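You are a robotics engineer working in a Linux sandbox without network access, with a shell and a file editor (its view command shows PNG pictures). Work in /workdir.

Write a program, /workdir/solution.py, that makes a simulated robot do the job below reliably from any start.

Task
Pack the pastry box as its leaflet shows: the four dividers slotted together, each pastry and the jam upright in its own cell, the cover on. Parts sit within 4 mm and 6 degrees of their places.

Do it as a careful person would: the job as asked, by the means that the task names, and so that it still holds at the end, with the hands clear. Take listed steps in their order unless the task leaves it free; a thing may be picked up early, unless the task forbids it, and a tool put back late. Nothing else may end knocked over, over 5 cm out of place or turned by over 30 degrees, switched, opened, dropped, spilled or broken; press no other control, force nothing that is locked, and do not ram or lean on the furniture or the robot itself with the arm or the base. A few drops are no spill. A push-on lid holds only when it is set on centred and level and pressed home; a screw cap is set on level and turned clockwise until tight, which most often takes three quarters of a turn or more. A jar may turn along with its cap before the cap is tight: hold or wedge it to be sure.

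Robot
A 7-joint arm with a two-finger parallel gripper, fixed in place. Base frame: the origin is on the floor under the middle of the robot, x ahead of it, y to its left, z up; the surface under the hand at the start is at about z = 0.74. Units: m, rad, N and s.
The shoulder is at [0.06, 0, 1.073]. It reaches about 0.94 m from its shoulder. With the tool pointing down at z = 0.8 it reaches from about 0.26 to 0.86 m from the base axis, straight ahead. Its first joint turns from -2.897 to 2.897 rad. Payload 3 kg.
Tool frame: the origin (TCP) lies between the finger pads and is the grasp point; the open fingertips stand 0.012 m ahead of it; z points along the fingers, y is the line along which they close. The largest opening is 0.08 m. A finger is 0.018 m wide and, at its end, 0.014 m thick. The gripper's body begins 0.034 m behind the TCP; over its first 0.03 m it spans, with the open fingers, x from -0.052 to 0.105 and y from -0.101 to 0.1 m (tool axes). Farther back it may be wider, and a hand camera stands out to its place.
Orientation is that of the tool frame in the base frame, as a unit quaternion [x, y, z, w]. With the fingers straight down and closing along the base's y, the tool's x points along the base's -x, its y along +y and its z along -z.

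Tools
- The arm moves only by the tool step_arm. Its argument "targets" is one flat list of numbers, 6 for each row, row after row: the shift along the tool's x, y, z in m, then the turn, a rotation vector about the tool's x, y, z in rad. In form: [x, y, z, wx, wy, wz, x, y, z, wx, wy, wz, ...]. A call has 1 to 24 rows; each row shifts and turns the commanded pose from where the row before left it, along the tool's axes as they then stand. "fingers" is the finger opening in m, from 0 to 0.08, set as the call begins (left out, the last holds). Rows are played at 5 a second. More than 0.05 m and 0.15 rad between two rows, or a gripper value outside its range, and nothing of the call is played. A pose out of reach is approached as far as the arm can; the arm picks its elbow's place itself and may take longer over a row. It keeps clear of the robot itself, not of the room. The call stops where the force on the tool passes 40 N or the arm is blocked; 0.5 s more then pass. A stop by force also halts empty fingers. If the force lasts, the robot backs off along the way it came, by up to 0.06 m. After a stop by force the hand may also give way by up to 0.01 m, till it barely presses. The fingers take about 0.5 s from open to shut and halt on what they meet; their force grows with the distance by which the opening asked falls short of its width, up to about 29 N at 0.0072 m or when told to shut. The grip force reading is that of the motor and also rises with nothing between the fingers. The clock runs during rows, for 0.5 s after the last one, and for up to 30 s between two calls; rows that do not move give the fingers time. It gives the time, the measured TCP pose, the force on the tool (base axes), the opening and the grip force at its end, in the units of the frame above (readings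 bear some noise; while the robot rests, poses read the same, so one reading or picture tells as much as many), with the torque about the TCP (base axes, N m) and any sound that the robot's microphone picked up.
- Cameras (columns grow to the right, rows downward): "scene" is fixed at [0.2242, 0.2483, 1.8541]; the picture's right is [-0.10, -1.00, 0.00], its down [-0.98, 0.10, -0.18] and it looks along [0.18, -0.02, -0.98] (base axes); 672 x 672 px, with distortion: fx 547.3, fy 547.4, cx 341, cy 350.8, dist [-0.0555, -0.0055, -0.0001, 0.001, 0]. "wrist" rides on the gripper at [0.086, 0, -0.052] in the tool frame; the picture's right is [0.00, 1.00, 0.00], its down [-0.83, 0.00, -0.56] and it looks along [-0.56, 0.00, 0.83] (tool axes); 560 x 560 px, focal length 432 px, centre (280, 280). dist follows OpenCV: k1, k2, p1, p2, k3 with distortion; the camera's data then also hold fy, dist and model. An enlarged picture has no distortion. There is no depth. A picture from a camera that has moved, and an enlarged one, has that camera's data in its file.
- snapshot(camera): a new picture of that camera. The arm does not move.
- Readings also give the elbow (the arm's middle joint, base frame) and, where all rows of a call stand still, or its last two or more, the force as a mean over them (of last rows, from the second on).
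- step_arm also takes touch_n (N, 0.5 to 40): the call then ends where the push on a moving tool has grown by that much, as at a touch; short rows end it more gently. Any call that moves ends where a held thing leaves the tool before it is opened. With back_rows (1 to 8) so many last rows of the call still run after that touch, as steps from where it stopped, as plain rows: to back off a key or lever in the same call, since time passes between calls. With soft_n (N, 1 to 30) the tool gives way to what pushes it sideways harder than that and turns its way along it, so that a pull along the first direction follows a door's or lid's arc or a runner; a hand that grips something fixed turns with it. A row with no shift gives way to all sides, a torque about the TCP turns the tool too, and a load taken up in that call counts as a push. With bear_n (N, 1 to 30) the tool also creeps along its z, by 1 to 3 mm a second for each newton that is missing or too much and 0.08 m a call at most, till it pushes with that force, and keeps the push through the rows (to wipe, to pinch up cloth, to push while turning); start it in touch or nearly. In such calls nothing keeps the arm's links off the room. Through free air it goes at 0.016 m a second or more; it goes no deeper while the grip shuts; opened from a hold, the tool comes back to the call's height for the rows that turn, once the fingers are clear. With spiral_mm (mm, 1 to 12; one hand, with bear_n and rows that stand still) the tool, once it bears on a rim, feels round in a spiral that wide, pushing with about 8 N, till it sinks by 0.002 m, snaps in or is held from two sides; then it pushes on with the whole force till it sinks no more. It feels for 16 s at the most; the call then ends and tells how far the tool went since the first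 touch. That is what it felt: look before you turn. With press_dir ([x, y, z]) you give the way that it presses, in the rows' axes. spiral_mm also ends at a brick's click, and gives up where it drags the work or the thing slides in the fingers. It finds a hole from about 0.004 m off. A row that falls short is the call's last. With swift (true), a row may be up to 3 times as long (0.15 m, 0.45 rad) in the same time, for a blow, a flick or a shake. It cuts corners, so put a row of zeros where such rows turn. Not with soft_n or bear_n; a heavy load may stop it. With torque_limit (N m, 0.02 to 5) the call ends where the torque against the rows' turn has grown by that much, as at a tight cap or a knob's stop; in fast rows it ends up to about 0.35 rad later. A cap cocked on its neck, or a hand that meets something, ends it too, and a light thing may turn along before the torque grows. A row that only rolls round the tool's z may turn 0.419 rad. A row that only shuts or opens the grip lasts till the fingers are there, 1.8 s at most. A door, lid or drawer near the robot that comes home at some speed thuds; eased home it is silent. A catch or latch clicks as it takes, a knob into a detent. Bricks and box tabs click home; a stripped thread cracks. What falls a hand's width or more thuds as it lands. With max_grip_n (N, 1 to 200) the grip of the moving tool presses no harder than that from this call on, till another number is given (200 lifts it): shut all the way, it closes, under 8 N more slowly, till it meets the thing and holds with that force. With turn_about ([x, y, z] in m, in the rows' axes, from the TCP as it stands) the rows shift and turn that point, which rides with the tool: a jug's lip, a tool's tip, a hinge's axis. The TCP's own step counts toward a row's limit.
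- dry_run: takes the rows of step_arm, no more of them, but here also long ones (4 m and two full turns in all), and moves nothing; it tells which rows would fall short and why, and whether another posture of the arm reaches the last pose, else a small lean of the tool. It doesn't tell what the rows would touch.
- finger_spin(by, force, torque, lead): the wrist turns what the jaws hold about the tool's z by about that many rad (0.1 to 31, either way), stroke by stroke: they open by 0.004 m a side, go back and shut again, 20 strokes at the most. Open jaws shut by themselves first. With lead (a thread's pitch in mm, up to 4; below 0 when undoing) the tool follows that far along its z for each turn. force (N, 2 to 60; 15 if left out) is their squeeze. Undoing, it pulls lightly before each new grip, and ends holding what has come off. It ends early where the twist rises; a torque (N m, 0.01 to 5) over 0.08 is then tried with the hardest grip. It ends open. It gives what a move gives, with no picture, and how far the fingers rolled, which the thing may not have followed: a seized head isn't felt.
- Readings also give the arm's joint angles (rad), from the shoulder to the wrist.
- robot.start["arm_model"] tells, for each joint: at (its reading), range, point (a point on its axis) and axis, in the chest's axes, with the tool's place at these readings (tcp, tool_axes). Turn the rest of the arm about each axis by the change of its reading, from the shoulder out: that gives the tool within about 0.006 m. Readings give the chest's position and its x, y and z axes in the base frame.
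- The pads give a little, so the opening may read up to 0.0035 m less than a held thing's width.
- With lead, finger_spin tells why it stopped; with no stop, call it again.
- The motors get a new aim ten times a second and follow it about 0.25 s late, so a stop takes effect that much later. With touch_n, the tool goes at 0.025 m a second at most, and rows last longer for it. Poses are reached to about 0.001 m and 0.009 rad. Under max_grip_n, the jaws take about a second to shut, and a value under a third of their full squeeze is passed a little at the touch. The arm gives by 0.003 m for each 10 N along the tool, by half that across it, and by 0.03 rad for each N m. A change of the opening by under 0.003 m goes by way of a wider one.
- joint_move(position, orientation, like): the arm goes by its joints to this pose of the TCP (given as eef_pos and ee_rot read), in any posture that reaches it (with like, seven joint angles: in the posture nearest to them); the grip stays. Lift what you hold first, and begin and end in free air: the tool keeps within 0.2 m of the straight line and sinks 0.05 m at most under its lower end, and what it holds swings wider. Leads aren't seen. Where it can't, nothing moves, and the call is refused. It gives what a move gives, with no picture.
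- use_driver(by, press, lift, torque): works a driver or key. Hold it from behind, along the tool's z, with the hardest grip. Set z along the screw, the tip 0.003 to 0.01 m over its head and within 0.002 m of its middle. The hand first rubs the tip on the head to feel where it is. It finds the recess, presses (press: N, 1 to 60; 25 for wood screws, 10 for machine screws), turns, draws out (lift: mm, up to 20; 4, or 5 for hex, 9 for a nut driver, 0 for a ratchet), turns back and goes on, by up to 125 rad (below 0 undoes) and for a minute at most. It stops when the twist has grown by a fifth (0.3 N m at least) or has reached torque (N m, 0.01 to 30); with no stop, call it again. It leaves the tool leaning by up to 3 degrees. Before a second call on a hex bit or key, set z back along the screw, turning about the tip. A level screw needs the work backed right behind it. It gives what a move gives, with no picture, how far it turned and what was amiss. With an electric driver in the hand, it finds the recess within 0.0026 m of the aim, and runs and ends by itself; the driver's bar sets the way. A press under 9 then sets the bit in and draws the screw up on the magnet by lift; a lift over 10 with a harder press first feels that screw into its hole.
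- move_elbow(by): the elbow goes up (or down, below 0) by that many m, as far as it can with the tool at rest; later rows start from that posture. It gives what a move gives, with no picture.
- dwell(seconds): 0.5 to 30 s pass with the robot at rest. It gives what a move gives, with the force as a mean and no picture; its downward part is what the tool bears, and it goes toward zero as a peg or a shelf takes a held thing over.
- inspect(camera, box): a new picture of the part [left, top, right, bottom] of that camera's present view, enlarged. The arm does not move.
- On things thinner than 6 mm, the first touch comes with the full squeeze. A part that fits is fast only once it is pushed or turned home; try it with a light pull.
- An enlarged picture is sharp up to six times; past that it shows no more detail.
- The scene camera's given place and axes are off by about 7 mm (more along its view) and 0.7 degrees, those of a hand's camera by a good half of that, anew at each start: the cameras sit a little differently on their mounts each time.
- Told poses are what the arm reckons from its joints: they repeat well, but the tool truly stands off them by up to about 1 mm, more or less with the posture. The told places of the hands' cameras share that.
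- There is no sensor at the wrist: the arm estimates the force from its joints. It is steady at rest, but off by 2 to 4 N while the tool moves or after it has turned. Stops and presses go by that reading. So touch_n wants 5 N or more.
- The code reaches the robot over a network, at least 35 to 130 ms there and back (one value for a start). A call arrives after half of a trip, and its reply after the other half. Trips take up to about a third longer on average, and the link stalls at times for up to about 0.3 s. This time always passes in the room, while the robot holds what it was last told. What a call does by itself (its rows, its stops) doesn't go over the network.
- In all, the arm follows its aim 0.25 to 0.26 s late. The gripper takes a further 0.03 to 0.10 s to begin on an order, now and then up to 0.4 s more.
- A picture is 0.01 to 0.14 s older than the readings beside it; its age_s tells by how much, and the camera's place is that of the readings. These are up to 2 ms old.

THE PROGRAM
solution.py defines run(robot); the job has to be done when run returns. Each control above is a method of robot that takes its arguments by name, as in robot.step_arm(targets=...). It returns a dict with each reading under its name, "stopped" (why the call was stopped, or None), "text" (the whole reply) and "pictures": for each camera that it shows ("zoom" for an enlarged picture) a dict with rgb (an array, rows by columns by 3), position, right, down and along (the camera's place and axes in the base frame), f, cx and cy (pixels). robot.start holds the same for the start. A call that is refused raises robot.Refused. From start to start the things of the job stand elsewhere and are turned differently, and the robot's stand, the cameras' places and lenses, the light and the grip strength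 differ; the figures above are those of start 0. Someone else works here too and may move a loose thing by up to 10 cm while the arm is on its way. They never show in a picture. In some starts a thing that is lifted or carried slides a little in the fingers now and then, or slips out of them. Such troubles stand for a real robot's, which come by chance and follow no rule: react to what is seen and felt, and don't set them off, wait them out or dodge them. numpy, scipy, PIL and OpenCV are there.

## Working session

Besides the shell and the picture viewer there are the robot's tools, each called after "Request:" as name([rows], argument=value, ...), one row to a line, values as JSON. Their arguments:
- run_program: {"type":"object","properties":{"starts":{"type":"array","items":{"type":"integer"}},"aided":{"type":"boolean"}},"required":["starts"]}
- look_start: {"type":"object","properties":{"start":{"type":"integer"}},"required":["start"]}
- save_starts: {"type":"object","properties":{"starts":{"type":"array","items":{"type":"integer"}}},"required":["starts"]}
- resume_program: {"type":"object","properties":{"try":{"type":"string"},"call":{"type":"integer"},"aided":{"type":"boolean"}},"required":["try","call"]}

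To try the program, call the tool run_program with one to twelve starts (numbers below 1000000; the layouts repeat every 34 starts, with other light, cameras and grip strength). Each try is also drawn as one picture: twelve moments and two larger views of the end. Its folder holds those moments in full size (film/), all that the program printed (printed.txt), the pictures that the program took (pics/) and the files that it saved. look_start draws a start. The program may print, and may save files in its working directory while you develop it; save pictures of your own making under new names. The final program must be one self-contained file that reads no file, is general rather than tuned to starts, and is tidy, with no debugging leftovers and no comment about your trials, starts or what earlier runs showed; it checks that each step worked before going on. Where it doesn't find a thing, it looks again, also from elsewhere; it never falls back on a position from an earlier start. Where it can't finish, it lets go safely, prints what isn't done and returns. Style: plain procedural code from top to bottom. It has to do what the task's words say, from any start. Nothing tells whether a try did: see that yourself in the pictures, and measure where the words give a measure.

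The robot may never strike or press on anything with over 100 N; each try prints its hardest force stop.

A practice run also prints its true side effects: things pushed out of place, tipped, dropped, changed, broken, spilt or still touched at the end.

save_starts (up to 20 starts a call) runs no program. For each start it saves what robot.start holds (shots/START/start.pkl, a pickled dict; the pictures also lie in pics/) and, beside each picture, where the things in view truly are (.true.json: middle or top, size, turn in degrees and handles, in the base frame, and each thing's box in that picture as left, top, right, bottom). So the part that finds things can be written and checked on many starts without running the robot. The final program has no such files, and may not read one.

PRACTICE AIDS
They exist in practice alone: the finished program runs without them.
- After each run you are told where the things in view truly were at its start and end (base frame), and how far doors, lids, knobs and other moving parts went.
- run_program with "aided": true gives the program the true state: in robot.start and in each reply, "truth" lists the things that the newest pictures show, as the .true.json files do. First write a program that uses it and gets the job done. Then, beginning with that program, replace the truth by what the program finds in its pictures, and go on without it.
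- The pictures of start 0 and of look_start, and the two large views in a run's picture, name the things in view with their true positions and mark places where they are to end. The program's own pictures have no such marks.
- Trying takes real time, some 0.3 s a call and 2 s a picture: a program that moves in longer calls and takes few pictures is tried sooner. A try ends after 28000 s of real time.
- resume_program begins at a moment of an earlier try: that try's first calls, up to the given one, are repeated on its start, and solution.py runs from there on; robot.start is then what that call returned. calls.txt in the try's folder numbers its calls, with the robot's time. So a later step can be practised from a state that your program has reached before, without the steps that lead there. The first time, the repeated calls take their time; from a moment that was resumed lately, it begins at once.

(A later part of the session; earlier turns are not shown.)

```bash
cd /workdir && cat src/p9_job.py
```

```text
# ---------------------------------------------------------------- taking and laying

HOVER = 0.07
GENTLE = 6


def holding(job):
    """The grip that the fingers really have on their load."""
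    return SimpleNamespace(held=inverse(job.hold), width=job.gap)


def in_pads(kind, hold):
    """Where a thing sits in the tool's frame once the pads have closed on it."""
    if kind in PASTRIES:
        return hold
    face = np.eye(3)[np.argmax(np.abs(hold[1, :3]))]
    normal = hold[:3, :3] @ face
    return pose(axes=swing(normal, np.sign(normal[1]) * Y)) @ hold @ pose(-(normal @ hold[:3, 3]) * face)


def raised(job, tool):
    """The pose straight above this one in which the hand carries its load."""
    parts = corners(tool @ job.hold, MODELS[job.held.kind].blocks), corners(tool, HAND)
    return shifted(tool, (job.table + CARRY - np.vstack(parts)[:, 2].min()) * Z)


def way_out(job):
    """The least shift from which a pastry rises clear of what overhangs it."""
    load, blocks = job.held, MODELS[job.held.kind].blocks

    def worth(shift):
        rising = min(room_of(job, shifted(load.pose, shift + rise * MM * Z), blocks, [load]) for rise in (4, 11, 18, 25))
        beside = room_for_hand(job, shifted(job.tool, shift + 2 * MM * Z), job.gap, [load]) + 3 * MM
        return min(rising, beside, 4 * MM) - 0.2 * np.linalg.norm(shift)

    shifts = [far * MM * level(angle) for far in (0, 4, 8, 12, 16) for angle in np.arange(8) * np.pi / 4]
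    return max(shifts, key=worth) if load.kind in PASTRIES and not over_box(job, load.pose) else 0 * Z


def feel_down(job, tool):
    """Goes to a pose until something is touched; a stop that was for no touch does not come twice."""
    for _ in range(2):
        move(job, [tool], touch_n=GENTLE)
        if apart(job.tool, tool)[0] < 3 * MM:
            return True
    return False


def approach(job, plan, views):
    """Comes to hover over the planned grip, looking at the thing until its place is sure."""
    thing, grip, take = plan.thing, plan.grip, plan.take
    for _ in range(3):
        aim = thing.pose
        if not travel(job, shifted(aim @ grip.pose, HOVER * take.way)):
            return None
        views = views + [look(job)]
        there = refit(job, thing, views[-1:], 6 * MM)
        if there is False or (there is None and not refit(job, thing, views, 6 * MM)):
            lose(job, thing)
            return None
        refit(job, thing, views, 2 * MM)
        for other in job.things:
            if other.kind in ("pan", "cover") and other is not thing and spread(other.pose, aim) < 0.25:
                refit(job, other, views, 2 * MM)
        take = taking(job, thing, grip)
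        far, angle = apart(aim, thing.pose)
        if take is None or (far < 3 * MM and angle < 0.1):
            break
    return take


def take_hold(job, thing, width, true):
    """Shuts the fingers on the thing; tells whether they hold it."""
    set_fingers(job, 0, GENTLE if thing.kind in PASTRIES else 2 * GENTLE if is_flat(thing) else 200)
    less, more = (2, 1) if thing.kind not in PASTRIES else (5, 5) if true else (12, 8)
    if not width - less * MM < job.gap < width + more * MM:
        return False
    if thing.kind in PASTRIES:
        job.gripped, line = look(job), measured(job)[:3, 1]
        thing.pose = centred = shifted(thing.pose, line * (line @ (measured(job) - thing.pose)[:3, 3]))
        there = refit(job, thing, [job.gripped], 0 if true else 12 * MM)
        far, angle = apart(centred, thing.pose)
        if true:
            thing.pose = pose(centred[:3, 3], between(centred, thing.pose, 0.5)[:3, :3])
            if there is False or far > 4.5 * MM or angle > 0.1:
                return False
    thing.studied = False
    job.held, job.hold = thing, in_pads(thing.kind, inverse(measured(job)) @ thing.pose)
    return True


def lift(job):
    loose = shifted(job.tool, 2 * MM * Z)
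    aside = shifted(loose, way_out(job))
    move(job, [loose, aside, raised(job, aside)], 1)


def grasp(job, plan, views):
    """Grips the thing as planned; tells whether the fingers hold it."""
    thing, grip = plan.thing, plan.grip
    take = approach(job, plan, views)
    if take is None:
        return False
    if is_upright(thing) and thing not in contents(job):
        thing.origin = thing.pose
    tool = thing.pose @ grip.pose
    move(job, [shifted(tool, HOVER * take.way)], 0, fingers=float(take.gap))
    set_fingers(job, take.gap)
    if feel_down(job, tool):
        if is_flat(thing):
            move(job, [shifted(tool, -3.5 * MM * Z)])
        if take_hold(job, thing, grip.width, grip.true):
            return True
        set_fingers(job, take.gap)
    thing.spoilt.append(tool)
    move(job, [shifted(job.tool, HOVER * take.way)])
    return False


def check_hold(job, view):
    """Sees whether a pastry has slid between the pads, and notes where it sits now; tells how far it went.
    A brioche is too smooth to show that."""
    if job.held.kind not in PASTRIES or job.held.kind == "brioche":
        return 0
    slide, job.gripped = slide_between(job, job.gripped, view), view
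    job.hold = slide @ job.hold
    job.held.pose = measured(job) @ job.hold
    return np.linalg.norm(apply(slide, 10 * MM * Z) - 10 * MM * Z) + 0.02 * apart(slide, np.eye(4))[1]


def check_box(job, view):
    """Fits the box anew, or finds it again; tells whether this view was enough."""
    box = known(job, "box")
    if refit(job, box, [view], 5 * MM):
        return True
    if not refit(job, box, overlook(job, box.pose[:3, 3])):
        lose(job, box)
        find_missing(job, "box")
    return False


def hover_over(job, aim):
    """Carries the load to above its goal and lines it up there; gives the way to lay it, or None."""
    thing, lay = job.held, None
    for _ in range(5):
        goal = aim() if job.held else None
        last, lay = lay, goal is not None and laying(job, thing, holding(job), goal)
        if not lay:
            break
        if last and apart(last.tool, lay.tool)[0] < 3 * MM and apart(last.tool, lay.tool)[1] < 0.05:
            return lay
        if not travel(job, raised(job, lay.tool)):
            break
        view = look(job)
        check_hold(job, view)
        if thing.kind != "cover" and over_box(job, lay.end) and not check_box(job, view):
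            lay = None
    return None


def lower(job, lay):
    """Lowers a pastry to where it is let go; tells whether it got there without sliding."""
    boxed = over_box(job, lay.end)
    move(job, [shifted(lay.tool, (job.tool[2, 3] - lay.tool[2, 3]) * Z)], 1)
    feel_down(job, lay.tool)
    if job.held is None or job.tool[2, 3] - lay.tool[2, 3] > (6 if boxed else 15) * MM:
        return False
    return not boxed or check_hold(job, look(job)) < 3.5 * MM


def ease_in(job, lay):
    """Eases a divider or the cover onto its seat, feeling about where it meets an edge; tells whether it got there."""
    height = 27 * MM
    if not feel_down(job, shifted(lay.tool, height * Z)):
        return False
    for along, across in ((0, 0), (1, 0), (-1, 0), (0, 1), (0, -1), (2, 0), (-2, 0)):
        seat = shifted(lay.tool, lay.end[:3, :3] @ (along, across, 0) * 1.2 * MM)
        line_up(job, shifted(seat, height * Z))
        move(job, [shifted(seat, rise * Z) for rise in np.arange(-1.5 * MM, height, 2.5 * MM)[::-1]], touch_n=GENTLE)
        short = job.tool[2, 3] - seat[2, 3]
        if job.held is None or short < 5 * MM:
            move(job, [shifted(job.tool, -short * Z)], 1)
            return job.held is not None
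        height = short + 4 * MM
        move(job, [shifted(job.tool, 4 * MM * Z)], 1)
    return False


def let_go(job, gap):
    """Opens the fingers and rises clear of what they held."""
    thing, job.held = job.held, None
    set_fingers(job, gap)
    move(job, [shifted(job.tool, HOVER * Z)])
    return thing


def check_laid(job, thing):
    """Sees where a thing has come to rest, and loses it if it does not stand as it was laid."""
    def stands(views, reach):
        if thing in contents(job) and thing.kind != "cover":
            refit(job, known(job, "box"), views, 3 * MM)
        return refit(job, thing, views, reach) and (thing.kind not in PASTRIES or thing.match * likeness(job, thing, views) > 0.65)

    there = thing.kind != "cover" and stands([look(job)], (2 if thing.kind in DIVIDERS else 7) * MM)
    if there and thing.kind in PASTRIES:
        return
    set_fingers(job, WIDE)
    views = overlook(job, thing.pose[:3, 3], 0.28)
    if not (there or stands(views, 7 * MM)):
        lose(job, thing)
    if thing.kind in DIVIDERS and known(job, "box"):
        refit(job, known(job, "box"), views, 3 * MM)
        check_dividers(job, views)


def lay_down(job, aim):
    """Brings the load to its goal and sees where it has come to rest; tells whether it let go there."""
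    for _ in range(3):
        lay = hover_over(job, aim)
        if lay is None:
            break
        if (lower if job.held.kind in PASTRIES else ease_in)(job, lay):
            thing = let_go(job, lay.gap)
            thing.pose = pose(np.r_[thing.pose[:2, 3], lay.end[2, 3]],
                              swing(thing.pose[:3, :3] @ lay.end[2, :3], Z) @ thing.pose[:3, :3])
            (check_laid if lay.end[2, 2] > 0.9999 else lose)(job, thing)
            return True
        move(job, [raised(job, job.tool) if job.held else shifted(job.tool, HOVER * Z)])
    return False


def nudge(job, goal):
    """Shifts a pastry to the middle of its cell, holding it just clear of the floor."""
    thing, period = job.held, MODELS[job.held.kind].period
    twist = wrap(bearing(goal[:3, 0]) - bearing(thing.pose[:3, 0]), period) if period else 0
    tool = pose(goal[:3, 3], turn(twist * Z) @ swing(thing.pose[:3, 2], Z) @ thing.pose[:3, :3]) @ inverse(job.hold)
    move(job, [shifted(job.tool, 2 * MM * Z), shifted(tool, 2 * MM * Z), shifted(tool, 0.5 * MM * Z)], touch_n=GENTLE)
    if job.held:
        check_laid(job, let_go(job, job.gap + 6 * MM))
    else:
        move(job, [shifted(job.tool, HOVER * Z)])


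def stand_up(job, spot):
    """Drops a flat divider against the rack's rails, tips it upright between the fingers and lifts it."""
    thing, lay = job.held, hover_over(job, lambda: spot)
    if lay is None:
        return
    feel_down(job, lay.tool)
    if job.held is None:
        return
    job.held = None
    set_fingers(job, 26 * MM)
    foot = np.r_[spot[:2, 3], job.table] + 0.8 * MM * spot[:3, 2]
    thing.pose = pose(foot + 10 * MM * Z, swing(spot[:3, 2], Z) @ spot[:3, :3])
    low, deep, high = (pose(foot + (12 + tips) * MM * Z, lay.tool[:3, :3]) for tips in (1.5, 5, 14))
    move(job, [shifted(job.tool, 5 * MM * Z), high], fingers=36 * MM)
    feel_down(job, deep)
    move(job, [low])
    set_fingers(job, 0, GENTLE)
    set_fingers(job, 0)
    move(job, [high])
    move(job, [deep], touch_n=GENTLE)
    set_fingers(job, 7 * MM)
    if feel_down(job, deep) and take_hold(job, thing, 3 * MM, True):
        lift(job)
    else:
        let_go(job, 26 * MM)
        lose(job, thing)


def set_down_here(job):
    """Lowers the load until it touches something, and lets go of it."""
    lowest = corners(job.held.pose, MODELS[job.held.kind].blocks)[:, 2].min()
    move(job, [shifted(job.tool, (job.table - lowest) * Z)], touch_n=GENTLE)
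    if job.held:
        lose(job, let_go(job, job.gap + 8 * MM))


def put_away(job):
    """Sets the load down on a free place, or back where it came from."""
    thing = job.held
    if thing.kind not in PASTRIES and thing.origin is not None:
        lay_down(job, lambda: thing.origin)
    for release in releases(thing, holding(job))[:20] if job.held else ():
        if job.held and (spot := parking(job, thing, holding(job), release, free_spots(job, thing))) is not None:
            lay_down(job, lambda: spot)
    if job.held:
        set_down_here(job)


# ---------------------------------------------------------------- the job

def places_in_box():
    """What goes where in the box's frame, in the leaflet's order."""
    places = [("long divider", pose((0, s * CELL[1] / 2, FLOOR + 10 * MM))) for s in (1, -1)]
    places += [("short divider", pose((s * CELL[0] / 2, 0, FLOOR + 10 * MM), turn(np.pi / 2 * Z))) for s in (-1, 1)]
    for row, kinds in enumerate(ROWS):
        places += [(kind, pose(CELL * (column - 1, 1 - row, 0) + FLOOR * Z)) for column, kind in enumerate(kinds)]
    return [SimpleNamespace(kind=kind, pose=where, tries=0, mends=0)
            for kind, where in places + [("cover", pose(2 * MM * Z))]]


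def goal_of(job, place):
    return known(job, "box").pose @ place.pose if known(job, "box") else None


def occupant(job, place):
    """The thing of the right kind that stands in or close to this place, if there is one."""
    return next((thing for thing in contents(job) if thing.kind == place.kind and is_upright(thing)
                 and apart(thing.pose, goal_of(job, place))[0] < 15 * MM), None)


def misfit(job, place):
    """How far a place's occupant is off, as a share of the 4 mm and 6 degrees that are allowed,
    or for a long divider of the play that the slots of the short ones leave."""
    thing = occupant(job, place)
    if thing is None:
        return np.inf
    local, period = inverse(goal_of(job, place)) @ thing.pose, MODELS[thing.kind].period
    twist = abs(wrap(bearing(local[:3, 0]), period)) if period else 0
    angle = np.hypot(twist, np.arccos(np.clip(local[2, 2], -1, 1)))
    slots = abs(local[1, 3]) + twist * CELL[0] / 2 if thing.kind == "long divider" else 0
    return max(np.linalg.norm(local[:3, 3]) / (4 * MM), angle / np.radians(6), slots / (1.5 * MM))


def next_place(job):
    """The first place that is empty or worth mending; the more mends have failed, the more is let pass."""
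    return next((place for place in job.places if misfit(job, place) > (0.75, 1, 1, 1, 99)[min(place.mends, 4)]), None)


def next_move(job, place):
    """A plan toward filling a place. What is in the way in the box, or has fallen into it, comes first."""
    packed, there = [occupant(job, other) for other in job.places], occupant(job, place)
    loose = [thing for thing in job.things if thing.kind in PASTRIES + DIVIDERS and thing not in packed]
    if place.kind == "long divider" and (across := [thing for thing in contents(job) if thing.kind == "short divider"]):
        return side_step(job, across, None, loose)
    strays = sorted((thing for thing in loose if thing in contents(job)), key=lambda thing: spread(thing.pose, goal_of(job, place)))
    own = [there] if there else [thing for thing in job.things if thing.kind == place.kind and thing not in packed]
    if strays:
        own = [thing for thing in own if thing in strays]
        loose += [thing for thing in packed if thing and thing.kind in PASTRIES]
    elif there and there.kind in PASTRIES:
        return next(iter(takings(job, there)), None)
    return (best_plan(job, own, goal_of(job, place))
            or side_step(job, own or strays, goal_of(job, place) if own else None, loose))


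def fill(job, place):
    """One move toward filling a place in the box."""
    place.mends += occupant(job, place) is not None
    plan, lost = next_move(job, place), len(job.lost)
    if plan is None:
        for thing in job.things:
            thing.spoilt = []
        return
    set_fingers(job, WIDE)
    views = overlook(job, plan.thing.pose[:3, 3], spin=posture(plan.thing.pose @ plan.grip.pose)[3])
    refresh(job, views, plan.thing.pose)
    if is_flat(plan.thing):
        read_slots(job, plan.thing, views)
    plan = next_move(job, place) if len(job.lost) == lost else None
    if plan is None:
        return
    thing, spot, in_cell = plan.thing, plan.spot, plan.thing is occupant(job, place) and place.kind in PASTRIES
    if not grasp(job, plan, views):
        return
    if in_cell and spot is None:
        nudge(job, goal_of(job, place))
        return
    lift(job)
    if job.held and is_flat(thing):
        stand_up(job, spot)
        spot = None
    if job.held:
        lay_down(job, lambda: goal_of(job, place) if spot is None else spot)
        if job.held:
            put_away(job)


def look_over_box(job):
    """Makes sure of the box and of all the pastries in it before they are covered."""
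    box = known(job, "box")
    set_fingers(job, WIDE)
    views = overlook(job, box.pose[:3, 3], 0.3, 2)
    if not refit(job, box, views, 5 * MM):
        lose(job, box)
    check_contents(job, views)
    for thing in contents(job):
        if thing.kind in PASTRIES and not thing.studied and thing.match * likeness(job, thing, views) < 0.65:
            lose(job, thing)


def run(robot):
    scene = robot.start["pictures"]["scene"]
    aim = scene["position"] + np.array(scene["along"]) * (TABLE - scene["position"][2]) / scene["along"][2]
    job = SimpleNamespace(robot=robot, reading=robot.start, gap=robot.start["finger_gap"],
                          held=None, hold=None, gripped=None, things=[], lost=[], riders=[], places=places_in_box(),
                          side=bearing(aim - SHOULDER), surveys=0, mount=MOUNT, doubt=4 * MM, table=TABLE, neutral=np.zeros(3))
    job.tool = measured(job)
    try:
        get_bearings(job)
        for kind in PASTRIES + ("cover",):
            if missing(job, kind):
                find_missing(job, kind)
        while place := next_place(job):
            place.tries += 1
            if place.tries > 12:
                raise RuntimeError(f"the {place.kind} did not get into its place")
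            if job.lost or missing(job, place.kind):
                find_missing(job, place.kind)
            if place.kind == "cover" and known(job, "box") and not occupant(job, place):
                look_over_box(job)
            if known(job, "box") and next_place(job) is place:
                fill(job, place)
    except (RuntimeError, ValueError, robot.Refused) as trouble:
        print("Stopped:", trouble)
        if job.held:
            set_down_here(job)
    undone = [place.kind for place in job.places if misfit(job, place) > 1]
    print("Not in place: " + ", ".join(undone) if undone else "The box is packed.")
```

```bash
cd /workdir && cat src/p8_scene.py
```

```text
# ---------------------------------------------------------------- keeping track of the things

def survey_counter(job, width=1.0):
    """Views of the counter from high above; each survey looks from other places than the last."""
    shift, radius, distance = ((0, 0.62, 0.52), (0.25, 0.55, 0.45), (0.1, 0.7, 0.45))[job.surveys % 3]
    job.surveys += 1
    sides = job.side + np.arange(-width - shift, width + 0.3, 0.5)
    set_fingers(job, WIDE)
    views = []
    for side in sides[::-1] if posture(job.tool)[0] > job.side else sides:
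        spot = SHOULDER * (1, 1, 0) + radius * level(side) + job.table * Z
        if abs(side) < 2.3 and travel(job, viewpoint(spot, 3.1, 0.65, distance)):
            views.append(look(job))
    return views


def look_round_box(job, box):
    """Views of the box from all sides and at several slants."""
    views, target = [], box.pose[:3, 3] + 0.01 * Z
    for spin, pitch, distance in ((3, 0, 0.3), (3, 0.45, 0.26), (2.2, 0.1, 0.21), (1.5, 0.3, 0.32),
                                  (0.3, -0.1, 0.3), (0, 0.5, 0.26), (-0.6, 0.1, 0.21), (-1.3, 0, 0.3)):
        tool = viewpoint(target, spin, pitch, distance)
        if can_look(job, tool, target) and travel(job, tool):
            views.append(look(job))
    return views


def get_bearings(job):
    """Finds the box, calibrates the camera on it, and then finds all the other things."""
    move(job, [shifted(job.tool, (job.table + 0.4 - job.tool[2, 3]) * Z)])
    for width in (1.0, 1.0, 1.5, 2.0):
        views = survey_counter(job, width)
        middle = SHOULDER + 0.5 / width * level(job.side)
        job.things, job.neutral = [], np.median([view.usual for view in views], axis=0)
        discover(job, views, middle, 0.7 * width ** 0.5, ("leaflet", "box", "cover"))
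        box = known(job, "box")
        if box is None or (missing(job, "leaflet") and width < 2):
            continue
        close = look_round_box(job, box)
        job.things = [box]
        if calibrate(job, box, close + views) >= 5:
            job.doubt = MM
            read_heading(job, box, close)
            discover(job, views, middle, 0.7 * width ** 0.5, LARGE)
            discover(job, views + close, middle, 0.7 * width ** 0.5, PASTRIES)
            return
        job.mount, job.table = MOUNT, TABLE
    job.things = []
    raise RuntimeError("the box was not found")


def over_box(job, frame):
    box = known(job, "box")
    return box is not None and np.all(np.abs(apply(inverse(box.pose), frame[:3, 3])[:2]) < INSIDE)


def contents(job):
    """The things that are in or on the box."""
    return [thing for thing in job.things if thing.kind != "box" and thing is not job.held and over_box(job, thing.pose)]


def lose(job, thing):
    """Notes that a thing is no longer where it was; the box takes along what it holds."""
    if thing.kind == "box":
        job.riders = contents(job)
        job.things = [other for other in job.things if other not in job.riders]
    job.things.remove(thing)
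    job.lost.append(thing)


def refit(job, thing, views, reach=4 * MM):
    """Fits a known thing anew. True if it is seen there, False if it is gone, None if that can't be told."""
    before, riders = thing.pose, contents(job) if thing.kind == "box" else []
    fit(job, thing, views, 0 if thing.kind in PASTRIES and not is_upright(thing) else reach)
    if thing.match < 0.5 or thing.seen < (0.55 if thing.kind in PASTRIES else 0.08):
        thing.pose = before
        return False if thing.seen > 0.5 and thing.match < 0.4 else None
    for rider in riders:
        rider.pose = thing.pose @ inverse(before) @ rider.pose
    return True


def refresh(job, views, around, reach=0.2):
    """Fits the loose things near a place anew, and loses those that are gone."""
    loose = [thing for thing in job.things
             if thing is not job.held and thing.kind != "leaflet" and thing not in contents(job)]
    for thing in sorted(loose, key=lambda thing: -MODELS[thing.kind].size):
        if spread(thing.pose, around) < reach + MODELS[thing.kind].size and refit(job, thing, views) is False:
            lose(job, thing)


def check_contents(job, views):
    """Fits the pastries in the box anew, and loses those that are not where they were laid."""
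    for thing in contents(job):
        if thing.kind in PASTRIES and refit(job, thing, views, 6 * MM) is False:
            lose(job, thing)


def check_dividers(job, views):
    """Loses the dividers in the box that no longer stand where they were set."""
    for thing in contents(job):
        if thing.kind in DIVIDERS and is_upright(thing):
            start = thing.pose
            fit(job, thing, views, 2 * MM).pose = start
            if thing.seen > 0.5 and thing.match < 0.58:
                lose(job, thing)


def study_dividers(job, chart, kinds):
    """Sees from close by how the missing dividers lie, where the chart shows one or where one was lost."""
    places = [guess.pose[:3, 3] for kind in lacking(job, kinds, DIVIDERS)
              for guess in fallen_dividers(job, chart, kind)[:1] if guess.match > 0.35]
    for place in places + [thing.pose[:3, 3] for thing in job.lost if thing.kind in DIVIDERS]:
        if (wanted := lacking(job, kinds, DIVIDERS)) and (views := look_closely(job, place)):
            close = new_chart(job, views, place, 0.16)
            admit(job, [guess for kind in wanted for guess in fallen_dividers(job, close, kind)], 0.55)


def study_pastries(job, chart, kinds):
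    """Sees from close by how the missing pastries lie, where the chart shows something like one."""
    def promise(spot):
        return spot.score - 0.6 * min([0.25] + [spread(spot.pose, thing.pose) for thing in job.lost])

    spots = pastry_spots(job, chart) if lacking(job, kinds, PASTRIES) else []
    spots = [spot for spot in sorted(spots, key=promise, reverse=True) if spot.score > 0.7]
    for _ in range(3):
        if not spots or not (kinds := lacking(job, PASTRIES, PASTRIES)):
            return
        near = [spot.pose[:3, 3] for spot in spots if spread(spot.pose, spots[0].pose) < 25 * MM]
        spots = [spot for spot in spots if spread(spot.pose, spots[0].pose) >= 25 * MM]
        views = look_closely(job, np.mean(near, axis=0))
        guesses = [guess for place in near[:2] for kind in kinds if views for guess in lying_at(job, views, place, kind)]
        for guess in guesses:
            guess.studied = True
            if guess.pose[2, 2] > 0.99 and guess.pose[2, 3] < ground(job, guess.pose[:3, 3]) + 3 * MM:
                guess.pose = pose(guess.pose[:3, 3], swing(guess.pose[:3, 2], Z) @ guess.pose[:3, :3])
                guess.pose = fit(job, settle(job, new_thing(guess.kind, guess.pose)), views, 2 * MM).pose
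        admit(job, guesses, 0.5)


def take_stock(job, views, middle, reach, kinds):
    """Adds what the views show of the missing things, the box first. A part that was lost may have
    fallen over, so that it gets a close look."""
    if missing(job, "box"):
        discover(job, views, middle, reach, ["box"])
        box, old = known(job, "box"), next(thing for thing in job.lost if thing.kind == "box")
        if box is None:
            return
        if box.pose[:3, 0] @ old.pose[:3, 0] < 0:
            box.pose = turned_round(box.pose)
        for rider in job.riders:
            rider.pose = box.pose @ inverse(old.pose) @ rider.pose
        job.things += job.riders
    lost = [thing.kind for thing in job.lost]
    kinds = list(kinds) + lost
    chart = discover(job, views, middle, reach, [kind for kind in kinds if kind in LARGE or kind not in lost])
    if not job.held:
        study_dividers(job, chart, kinds)
        study_pastries(job, chart, kinds)
        find_upright(job, chart, lost)
    job.lost = [thing for thing in job.lost if missing(job, thing.kind)]


def search_at(job, place, kinds):
    """Looks for the missing things of these kinds around a place."""
    views, rack = overlook(job, place, 0.34, 2), known(job, "rack")
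    refresh(job, views, pose(place))
    check_contents(job, views)
    if set(kinds) & set(DIVIDERS) and rack and spread(rack.pose, pose(place)) < 0.08:
        job.things.remove(rack)
        discover(job, views, place, 0.2, ["rack"])
        job.things += [rack] * missing(job, "rack")
    take_stock(job, views, place, 0.25, kinds)


def find_missing(job, kind):
    """Looks where things were last seen, then at the rack or in the box, then all over the counter."""
    def wanted():
        return [other for other in ("box", kind) if missing(job, other)] + [thing.kind for thing in job.lost]

    if not job.held:
        set_fingers(job, WIDE)
    for thing in list(job.lost):
        if missing(job, thing.kind):
            search_at(job, thing.pose[:3, 3], [thing.kind])
    if kind in DIVIDERS and missing(job, kind) and known(job, "rack"):
        search_at(job, known(job, "rack").pose[:3, 3], DIVIDERS)
    if wanted() and not job.held:
        if job.lost and known(job, "box"):
            search_at(job, known(job, "box").pose[:3, 3], wanted())
        if wanted():
            take_stock(job, survey_counter(job), SHOULDER + 0.5 * level(job.side), 0.7, wanted() + list(PASTRIES))
    job.things += [thing for thing in job.lost if thing.kind in ("pan", "rack")]
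    job.lost = [thing for thing in job.lost if missing(job, thing.kind)]
```

```bash
cd /workdir && cat src/p1_geometry.py src/p5_room.py src/p6_plans.py
```

```text
"""Packs the pastry box: long dividers, short dividers, three rows of pastries, cover.

Everything is found with the hand camera, by fitting models of the things to the edges in its
pictures. Lengths are in metres, but the models' tables are written in millimetres.
"""
import functools
import itertools
from types import SimpleNamespace

import cv2
import numpy as np
from scipy import ndimage
from scipy.spatial import ConvexHull
from scipy.spatial.transform import Rotation

MM = 0.001
X, Y, Z = np.eye(3)
CORNERS = np.array(list(itertools.product((-1, 1), repeat=3)))


# ---------------------------------------------------------------- geometry

def turn(vector):
    return Rotation.from_rotvec(vector).as_matrix()


def turn_of(axes):
    return Rotation.from_matrix(axes).as_rotvec()


def pose(place=(0, 0, 0), axes=np.eye(3)):
    matrix = np.eye(4)
    matrix[:3, :3], matrix[:3, 3] = axes, place
    return matrix


def inverse(frame):
    return pose(-frame[:3, :3].T @ frame[:3, 3], frame[:3, :3].T)


def apply(frame, points):
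    return np.asarray(points) @ frame[:3, :3].T + frame[:3, 3]


def shifted(frame, shift):
    return pose(frame[:3, 3] + shift, frame[:3, :3])


def turned_round(frame):
    return pose(frame[:3, 3], turn(np.pi * Z) @ frame[:3, :3])


def between(a, b, share):
    axes = turn(turn_of(a[:3, :3])) @ turn(share * turn_of(a[:3, :3].T @ b[:3, :3]))
    return pose(a[:3, 3] + share * (b[:3, 3] - a[:3, 3]), axes)


def unit(vectors):
    return vectors / np.maximum(np.linalg.norm(vectors, axis=-1, keepdims=True), 1e-12)


def wrap(angle, period=2 * np.pi):
    return (angle + period / 2) % period - period / 2


def bearing(vector):
    return np.arctan2(vector[1], vector[0])


def level(angle):
    return np.array([np.cos(angle), np.sin(angle), 0.0])


def apart(a, b):
    """Distance and angle between two poses."""
    return np.linalg.norm(a[:3, 3] - b[:3, 3]), np.linalg.norm(turn_of(a[:3, :3].T @ b[:3, :3]))


def spread(a, b):
    """Distance between two poses as seen from above."""
    return np.linalg.norm(a[:2, 3] - b[:2, 3])


def swing(a, b):
    """The shortest turn that takes direction a to direction b."""
    axis = np.cross(a, b)
    return turn(unit(axis) * np.arctan2(np.linalg.norm(axis), a @ b))


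def corners(frame, blocks):
    return apply(frame, (blocks[:, None, :3] + CORNERS * blocks[:, None, 3:]).reshape(-1, 3))


# ---------------------------------------------------------------- room for the hand, and reach

SHOULDER = np.array([0.06, 0, 1.073])
HAND = np.array([(0, 0, -67, 33, 106, 35), (-26, 0, -68, 31, 34, 38),
                 (66, 0, -68, 43, 36, 38), (0, 0, -180, 62, 62, 80)]) * MM
SPINS = (-1.97, 3.54)


def downward(heading):
    """The tool's axes with the fingers down and the camera looking toward this heading."""
    return np.c_[-level(heading), level(heading + np.pi / 2), -Z]


def separation(a, blocks_a, b, blocks_b):
    """A lower bound on the distance between two sets of blocks; below zero they overlap."""
    own, other = a[:3, :3].T, b[:3, :3].T
    axes = unit(np.vstack([own, other, np.cross(own[:, None], other).reshape(9, 3) + 1e-9])).T
    between = (apply(a, blocks_a[:, :3]) @ axes)[:, None] - apply(b, blocks_b[:, :3]) @ axes
    extent = (blocks_a[:, 3:] @ np.abs(own @ axes))[:, None] + blocks_b[:, 3:] @ np.abs(other @ axes)
    return (np.abs(between) - extent).max(2).min()


def room_of(job, frame, blocks, without=()):
    """How far these blocks stay from the known things."""
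    room = 0.1
    for thing in job.things:
        shape = MODELS[thing.kind]
        if spread(frame, thing.pose) < 1.5 * shape.size + 0.25 and thing not in without:
            room = min(room, separation(frame, blocks, thing.pose, shape.blocks))
    return room


def wrist_of(tool):
    """Where the forearm ends, from the shoulder, and the direction to there from the tool's axis."""
    ahead = tool[:3, 2]
    joint = tool[:3, 3] - 0.207 * ahead - SHOULDER
    inward = -unit(joint * (1, 1, 0))
    inward = unit(inward - (inward @ ahead) * ahead)
    return joint + 0.088 * inward, inward


def room_for_hand(job, tool, gap, without=()):
    wrist = np.r_[apply(inverse(tool), SHOULDER + wrist_of(tool)[0]), 0.045, 0.045, 0.045]
    blocks = np.vstack([HAND, finger_blocks(gap), wrist])
    return min(corners(tool, blocks)[:, 2].min() - job.table, room_of(job, tool, blocks, without))


def posture(tool):
    """A tool pose as bearing, radius and height about the shoulder, spin of the wrist, and lean."""
    arm = tool[:3, 3] - SHOULDER
    lean = swing(-Z, tool[:3, 2])
    heading = bearing(-(lean.T @ tool[:3, 0]))
    spin = wrap(heading - bearing(arm) - np.mean(SPINS)) + np.mean(SPINS)
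    return np.r_[bearing(arm), np.hypot(*arm[:2]), tool[2, 3], spin, turn(-bearing(arm) * Z) @ turn_of(lean)]


def tool_at(stance):
    side, radius, height, spin = stance[:4]
    return pose(SHOULDER * (1, 1, 0) + radius * level(side) + height * Z,
                turn(turn(side * Z) @ stance[4:]) @ downward(side + spin))


def strain(tool):
    """Zero well within the arm's reach, one at its limit, more beyond it."""
    ahead, (wrist, inward) = tool[:3, 2], wrist_of(tool)
    span = np.linalg.norm(wrist)
    elbow = np.arccos(np.clip((0.393 ** 2 + span ** 2 - 0.327 ** 2) / (2 * 0.393 * span), -1, 1))
    forearm = turn(elbow * unit(np.cross(Z, wrist))) @ unit(wrist)
    bend = np.arctan2(-forearm @ inward, forearm @ ahead)
    spin = np.arctan2(np.cross(tool[:3, 0], inward) @ ahead, tool[:3, 0] @ inward)
    spin = abs(wrap(spin - np.mean(SPINS))) - np.ptp(SPINS) / 2
    return max(0, 1 + (span - 0.712) / 0.03, 1 + (0.27 - span) / 0.03, 1 + spin / 0.2, 1 - bend / 0.3)
# ---------------------------------------------------------------- choosing grips

# For each kind: directions across which it can be held (degrees), its width there, the height
# that the fingertips come down to, and how much worse that hold is than the best. From ROUGH on,
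# the thing may shift as the fingers close, so that such a hold serves only to set it aside.
ALL_ROUND = range(0, 180, 15)
ROUGH = 2
HOLDS = {"long divider": [([90], 3, -5, 0), ([90], 3, -1, 0.6), ([90], 3, 2.5, 1.8)],
         "short divider": [([90], 3, -5, 0), ([90], 3, -1, 0.6), ([90], 3, 2.5, 1.8)],
         "cover": [([90], 5, 55, 0), ([90], 5, 62, 0.5)],
         "croissant": [([90], 37, 14, 0), ([90], 37, 16, 0.6), ([90], 37, 9, 0),
                       ([70, 110], 39, 14.5, 2), ([60, 120], 41, 14, 2.2),
                       ([60, 120, 45, 135], 44, 7, 2.4), ([30, 150], 50, 5, 3), ([15, 165, 0], 55, 4.5, 3.4)],
         "chocolate roll": [([90], 38, 11, 0), ([90], 38, 6, 0), ([0], 47, 13, 0.8), ([0], 47, 17, 1.5),
                            ([70, 110], 46, 10, 2), ([25, 45, 135, 155], 51, 15, 2.2)],
         "swirl": [(ALL_ROUND, 41, 18, 0), (ALL_ROUND, 41, 22, 0.8), (ALL_ROUND, 41, 13, 0), (ALL_ROUND, 41, 6, 0.2)],
         "brioche": [(ALL_ROUND, 18, 27.3, 0), (ALL_ROUND, 41, 10, 0.3), (ALL_ROUND, 41, 5, 0.3)],
         "jam": [(ALL_ROUND, 40, 22, 0), (ALL_ROUND, 40, 32, 0.5), (ALL_ROUND, 40, 12, 0.3)]}

# A roll in its cell can be taken only so high up that it slips easily.
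CELL_HOLDS = {"chocolate roll": [([0], 47, 22.6, 1.9)]}

PITCHES = (0, 12, -12, 24, -24, 34, -32, 42, 48)
ROLLS = (0, 7, -7, 14, -14, 21, -21, 27, -27)

# How the tool may lean to let go of a pastry that had fallen over, and how far that then has to drop.
LEANS = np.array([downward(0) @ turn(np.radians(roll) * X) @ turn(np.radians(pitch) * Y)
                  for pitch in range(-40, 71, 10) for roll in (0, 12, -12, 24, -24)])
DROPS = np.array([max(0, -corners(pose(18 * MM * Z, lean), HAND)[:, 2].min()) for lean in LEANS])


@functools.cache
def upright_grips(kind, boxed):
    """The tool's pose in the thing's frame as the fingers close, and once it is held, since a
    divider then lies flat to the pads."""
    grips, slides = [], [0]
    if kind in DIVIDERS:
        slides = [0, 10, -10] + [s * u for u in range(22, int(MODELS[kind].size / MM) - 8, 10) for s in (-1, 1)]
    rolls = ROLLS if MODELS[kind].period and kind != "cover" else [0]
    for directions, width, tips, worse in HOLDS[kind] + boxed * CELL_HOLDS.get(kind, []):
        for across, flip, slide, pitch, roll in itertools.product(directions, (-90, 90), slides, PITCHES, rolls):
            tools = [pose(np.array([slide, 0, tips + 5]) * MM, downward(np.radians(across + flip))
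                          @ turn(np.radians(lean) * X) @ turn(np.radians(pitch) * Y)) @ pose(-7 * MM * Z)
                     for lean in (roll, 0)]
            grips.append(SimpleNamespace(
                pose=tools[0], held=tools[kind in DIVIDERS], width=width * MM,
                true=kind in DIVIDERS or (roll == 0 and worse < ROUGH),
                cost=worse + abs(slide) / 70 + abs(pitch) / (40 if pitch > 0 else 25) + abs(roll) / 12))
    return grips


def flat_grips(thing):
    """Pinches of a flat divider by its edges, with the fingertips just above what it lies on."""
    grips = []
    for slide, flip, roll in itertools.product(range(-42, 43, 14), (0, np.pi), (0, 3, -3)):
        tools = [inverse(thing.pose) @ pose(apply(thing.pose, slide * MM * X) + (0.5 + 0.4 * abs(lean)) * MM * Z,
                                            downward(bearing(thing.pose[:3, 0]) + flip) @ turn(np.radians(lean) * X))
                 @ pose(-12 * MM * Z) for lean in (roll, 0)]
        grips.append(SimpleNamespace(pose=tools[0], held=tools[1], width=20 * MM, true=False,
                                     cost=abs(slide) / 70 + abs(roll) / 3))
    return grips


def lean_costs(held):
    """What it costs to let go with each of the leans; tilted by over 45 degrees, a pastry won't fall upright."""
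    tilts = np.degrees(np.arccos(np.clip(LEANS[:, 2] @ held[2, :3], -1, 1)))
    return np.interp(tilts, (0, 25, 45, 60, 105, 130, 180), (0, 0.4, 1.5, 3, 3.4, 5, 6)) + DROPS / (25 * MM)


def pinch(points, aside, depth):
    """Where the pads touch these points, given in the tool's axes, or None if they would slip off."""
    reached = (np.abs(points[:, 0] - aside) < 8 * MM) & (points[:, 2] < depth) & (points[:, 2] > depth - 18 * MM)
    passed = (np.abs(points[:, 0] - aside) < 11 * MM) & (points[:, 2] < depth + 4 * MM)
    if reached.sum() < 20 or np.ptp(points[passed, 1]) > np.ptp(points[reached, 1]) + 1.3 * MM:
        return None
    points = points[reached]
    return [np.average(points, 0, np.exp((side * points[:, 1] - max(side * points[:, 1])) / (0.3 * MM)))
            for side in (-1, 1)]


def pinches(job, thing):
    """Grips across a pastry, however it lies; the best let the hand set it down upright."""
    grips = []
    for heading, roll, pitch in itertools.product(range(0, 360, 15), ROLLS, PITCHES):
        axes = (thing.pose[:3, :3].T @ downward(np.radians(heading))
                @ turn(np.radians(roll) * X) @ turn(np.radians(pitch) * Y))
        above = thing.pose @ pose(WAIST, axes) @ pose(-15 * MM * Z)
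        if strain(above) > 1.3 or room_for_hand(job, above, 0.04, [thing]) < -4 * MM:
            continue
        points, cost = (crust(thing.kind) - WAIST) @ axes, lean_costs(axes).min() + abs(pitch) / 100 + abs(roll) / 25
        for aside, depth in itertools.product((0, 6, -6, 12, -12), (9, 4, 0, -4, -8)):
            if touches := pinch(points, aside * MM, depth * MM):
                line, middle = touches[1] - touches[0], np.mean(touches, axis=0)
                askew, off = np.arccos(unit(line)[1]), np.hypot(*middle[::2])
                if askew < 0.35 and 15 * MM < line[1] < 60 * MM:
                    tool = pose(WAIST, axes) @ pose((aside * MM, middle[1], (depth - 12) * MM))
                    grips.append(SimpleNamespace(
                        pose=tool, held=tool, width=line[1], true=False,
                        cost=cost + 4 * askew + off / (20 * MM) + (9 - depth) ** 2 / 150 + abs(aside) / 25))
    return sorted(grips, key=lambda grip: grip.cost)


def grips_of(job, thing):
    """The usual ways to hold a thing as it lies, best first."""
    if is_flat(thing):
        return sorted(flat_grips(thing), key=lambda grip: grip.cost)
    if thing.kind in PASTRIES and not is_upright(thing):
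        return []
    return sorted(upright_grips(thing.kind, thing in contents(job)), key=lambda grip: grip.cost)


def tightness(room):
    """What it costs to work with so little room."""
    return np.inf if room < 0.7 * MM else max(0, 1 - room / (5 * MM)) ** 2 * 2


def is_spoilt(thing, grip):
    """Whether a grip much like this has failed on the thing where it lies now."""
    return any(far < 5 * MM and angle < 0.3 for far, angle in (apart(thing.pose @ grip.pose, tool) for tool in thing.spoilt))


def taking(job, thing, grip, without=()):
    """How to come at the thing for this grip without catching anything else between the fingers, or None."""
    tool, without, best = thing.pose @ grip.pose, (thing, *without), None
    cost = strain(tool)
    if cost > 1 or room_for_hand(job, tool, grip.width - 2 * MM, without) < 0.7 * MM:
        return None
    for play, narrow in ((16 * MM, 0), (11 * MM, 0.3), (7 * MM, 0.8)):
        gap = grip.width + play * (0.7 if thing.kind in DIVIDERS else 1)
        room = room_for_hand(job, tool, gap, without)
        if room < 0.7 * MM:
            continue
        above, back = (min(room_for_hand(job, shifted(tool, d * way), gap, without)
                           for d in (0.012, 0.025, 0.045, 0.07)) for way in (Z, -tool[:3, 2]))
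        total = cost + narrow + tightness(min(room, above))
        if best is None or total < best.cost:
            best = SimpleNamespace(gap=gap, way=-tool[:3, 2] if back > min(room, above) - MM else Z, cost=total)
        if room > 5 * MM:
            break
    return best if best and best.cost < np.inf else None


def like_poses(kind, goal, grip):
    """The poses at the goal that look alike."""
    if kind == "cover" or goal[2, 2] < 0.99:
        turns = [0]
    elif MODELS[kind].period:
        turns = np.arange(0, 6.28, MODELS[kind].period)
    else:
        turns = np.arange(4) * np.pi / 2 - bearing(grip.held[:3, 1])
    return [goal @ pose(axes=turn(angle * Z)) for angle in turns]


def laying(job, thing, grip, goal, without=()):
    """Where the tool lets go of the thing so that it ends at the goal, or None."""
    gap, without, best = grip.width + 8 * MM, (thing, *without), None
    for end in like_poses(thing.kind, goal, grip):
        tool = end @ grip.held
        cost = strain(tool)
        if cost > 1:
            continue
        cost += 0.3 * apart(tool, job.tool)[1] if job.held else 0
        drop, most = 0, (14 if ground(job, end[:3, 3]) > job.table + 2 * MM else 34) * MM * (thing.kind in PASTRIES)
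        least = 1.9 * MM if most else 0.9 * MM
        while drop <= most and (room := room_for_hand(job, shifted(tool, drop * Z), gap, without)) < least:
            drop += 1.1 * least - room
        if drop > most:
            continue
        above = min(room_for_hand(job, shifted(tool, (drop + d) * Z), gap, without) for d in (0.008, 0.025, 0.05))
        cost += drop / (10 * MM) + tightness(above if most else min(above, room))
        if cost < (best.cost if best else np.inf):
            best = SimpleNamespace(end=end, tool=shifted(tool, drop * Z), gap=gap, drop=drop, cost=cost)
    return best


def best_plan(job, things, goal, limit=np.inf):
    """The best way to bring one of the things to the goal in a single move, or None."""
    best = None
    for thing in things:
        for grip in grips_of(job, thing):
            if grip.cost > limit:
                break
            take = grip.true and not is_spoilt(thing, grip) and taking(job, thing, grip)
            lay = take and grip.cost + take.cost < limit and laying(job, thing, grip, goal)
            if lay and grip.cost + take.cost + lay.cost < limit:
                limit = grip.cost + take.cost + lay.cost
                best = SimpleNamespace(thing=thing, grip=grip, take=take, spot=None, cost=limit)
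    return best


def takings(job, thing, without=()):
    """The few best ways to take a thing, each unlike the others, whatever comes after."""
    plans = []
    for source in (grips_of, pinches) if thing.kind in PASTRIES else (grips_of,):
        for grip in () if plans else source(job, thing):
            if take := not is_spoilt(thing, grip) and taking(job, thing, grip, without):
                plans.append(SimpleNamespace(thing=thing, grip=grip, take=take, spot=None, cost=grip.cost + take.cost))
            if len(plans) > 40:
                break
    plans.sort(key=lambda plan: plan.cost)
    return [plan for i, plan in enumerate(plans)
            if all(apart(plan.grip.pose, other.grip.pose)[1] > 0.1 for other in plans[:i])][:4]


def free_spots(job, thing):
    """Places on the counter, among the known things and well within reach, with the most room first."""
    hull = cv2.convexHull(np.float32([other.pose[:2, 3] for other in job.things]))
    pad, spots = np.array([(0, 0, 20, 22, 22, 20)]) * MM, []
    for side, radius in itertools.product(job.side + np.arange(-1.2, 1.2, 0.05), np.arange(0.38, 0.75, 0.03)):
        spot = SHOULDER * (1, 1, 0) + radius * level(side)
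        if cv2.pointPolygonTest(hull, tuple(spot[:2]), True) > -0.01:
            spot = pose(spot + ground(job, spot) * Z)
            room = room_of(job, spot, pad, [thing])
            if room > 8 * MM and spot[2, 3] < job.table + 1.5 * MM:
                spots.append((0.1 * spread(spot, thing.pose) + 0.3 * max(0, 0.47 - radius)
                              - min(room, MODELS[thing.kind].size + 0.015), spot))
    return [spot for _, spot in sorted(spots, key=lambda spot: spot[0])[:12]]


def releases(thing, grip):
    """How a thing may stand on level ground as this grip lets go of it: upright, or as nearly as can be."""
    found = [(0, 0, MODELS[thing.kind].rests[0])] if thing.kind not in PASTRIES or is_upright(thing) else []
    for cost, drop, lean in zip(lean_costs(grip.held), DROPS, LEANS) if thing.kind in PASTRIES else ():
        axes = lean @ grip.held[:3, :3].T
        found.append((cost + 0.01, drop, pose(np.r_[-(axes @ WAIST)[:2], -(crust(thing.kind) @ axes[2]).min()], axes)))
    return [SimpleNamespace(cost=cost, drop=drop, rest=rest) for cost, drop, rest in sorted(found, key=lambda it: it[0])]


def parking(job, thing, grip, release, spots, goal=None):
    """The best free place where the thing can be laid from this grip, and from where it can go to the goal."""
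    start, spoilt, ends, found = thing.pose, thing.spoilt, [], None
    for (rank, spot), angle in itertools.product(enumerate(spots), np.arange(0, 6.28, np.pi / 6)):
        end = spot @ pose(axes=turn((bearing(start[:3, 0]) + angle) * Z)) @ release.rest
        lay = (strain(end @ grip.held) < 0.6 and room_of(job, end, MODELS[thing.kind].blocks, [thing]) > 8 * MM
               and laying(job, thing, grip, end))
        if lay and lay.cost < 2 + release.drop / (10 * MM):
            ends.append((lay.cost + 0.05 * rank + 0.05 * abs(wrap(angle)), end))
    for _, end in sorted(ends, key=lambda it: it[0]):
        thing.pose, thing.spoilt = end, []
        if goal is None or release.cost or best_plan(job, [thing], goal, limit=2.5):
            found = end
            break
    thing.pose, thing.spoilt = start, spoilt
    return found


def leaning_spot(job, thing, grip):
    """Where a flat divider is let go so that it leans on the ends of the rack's rails, top edge up."""
    rack, up = known(job, "rack"), np.sign(thing.pose[2, 1]) * Z
    for side in (-1, 1) if rack else ():
        end = rack.pose @ pose(np.array([0, side * 64.3, 10.5]) * MM, np.c_[np.cross(up, -side * Y), up, -side * Y])
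        tool = pose(end[:3, 3] + 8 * MM * Z, (end @ grip.held)[:3, :3])
        if (room_of(job, shifted(end, -9 * MM * Z), MODELS[thing.kind].blocks, [thing, rack]) > 4 * MM
                and room_for_hand(job, tool, 36 * MM, [thing]) > 0 and laying(job, thing, grip, end)):
            return end
    return None


def setting_aside(job, thing, goal):
    """A plan that sets the thing down elsewhere, as upright as can be, or None."""
    spots, options = free_spots(job, thing), []
    for plan in takings(job, thing):
        ways = releases(thing, plan.grip)[:1 if is_upright(thing) else 20]
        options += [(plan.cost + release.cost - ways[0].cost, plan, release) for release in ways]
    for _, plan, release in sorted(options, key=lambda option: option[0]):
        plan.spot = leaning_spot(job, thing, plan.grip) if is_flat(thing) else parking(job, thing, plan.grip, release, spots, goal)
        if plan.spot is not None:
            return plan
    return None


def side_step(job, things, goal, movable):
    """A plan that sets one of the things down where it can be gripped better, or clears a neighbour away."""
    for thing in things:
        if plan := setting_aside(job, thing, goal):
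            return plan
    for thing in things:
        for other in sorted(movable, key=lambda other: spread(other.pose, thing.pose)):
            if other is not thing and spread(other.pose, thing.pose) < 0.12 and takings(job, thing, [other]):
                if plan := setting_aside(job, other, None):
                    return plan
    return None
```

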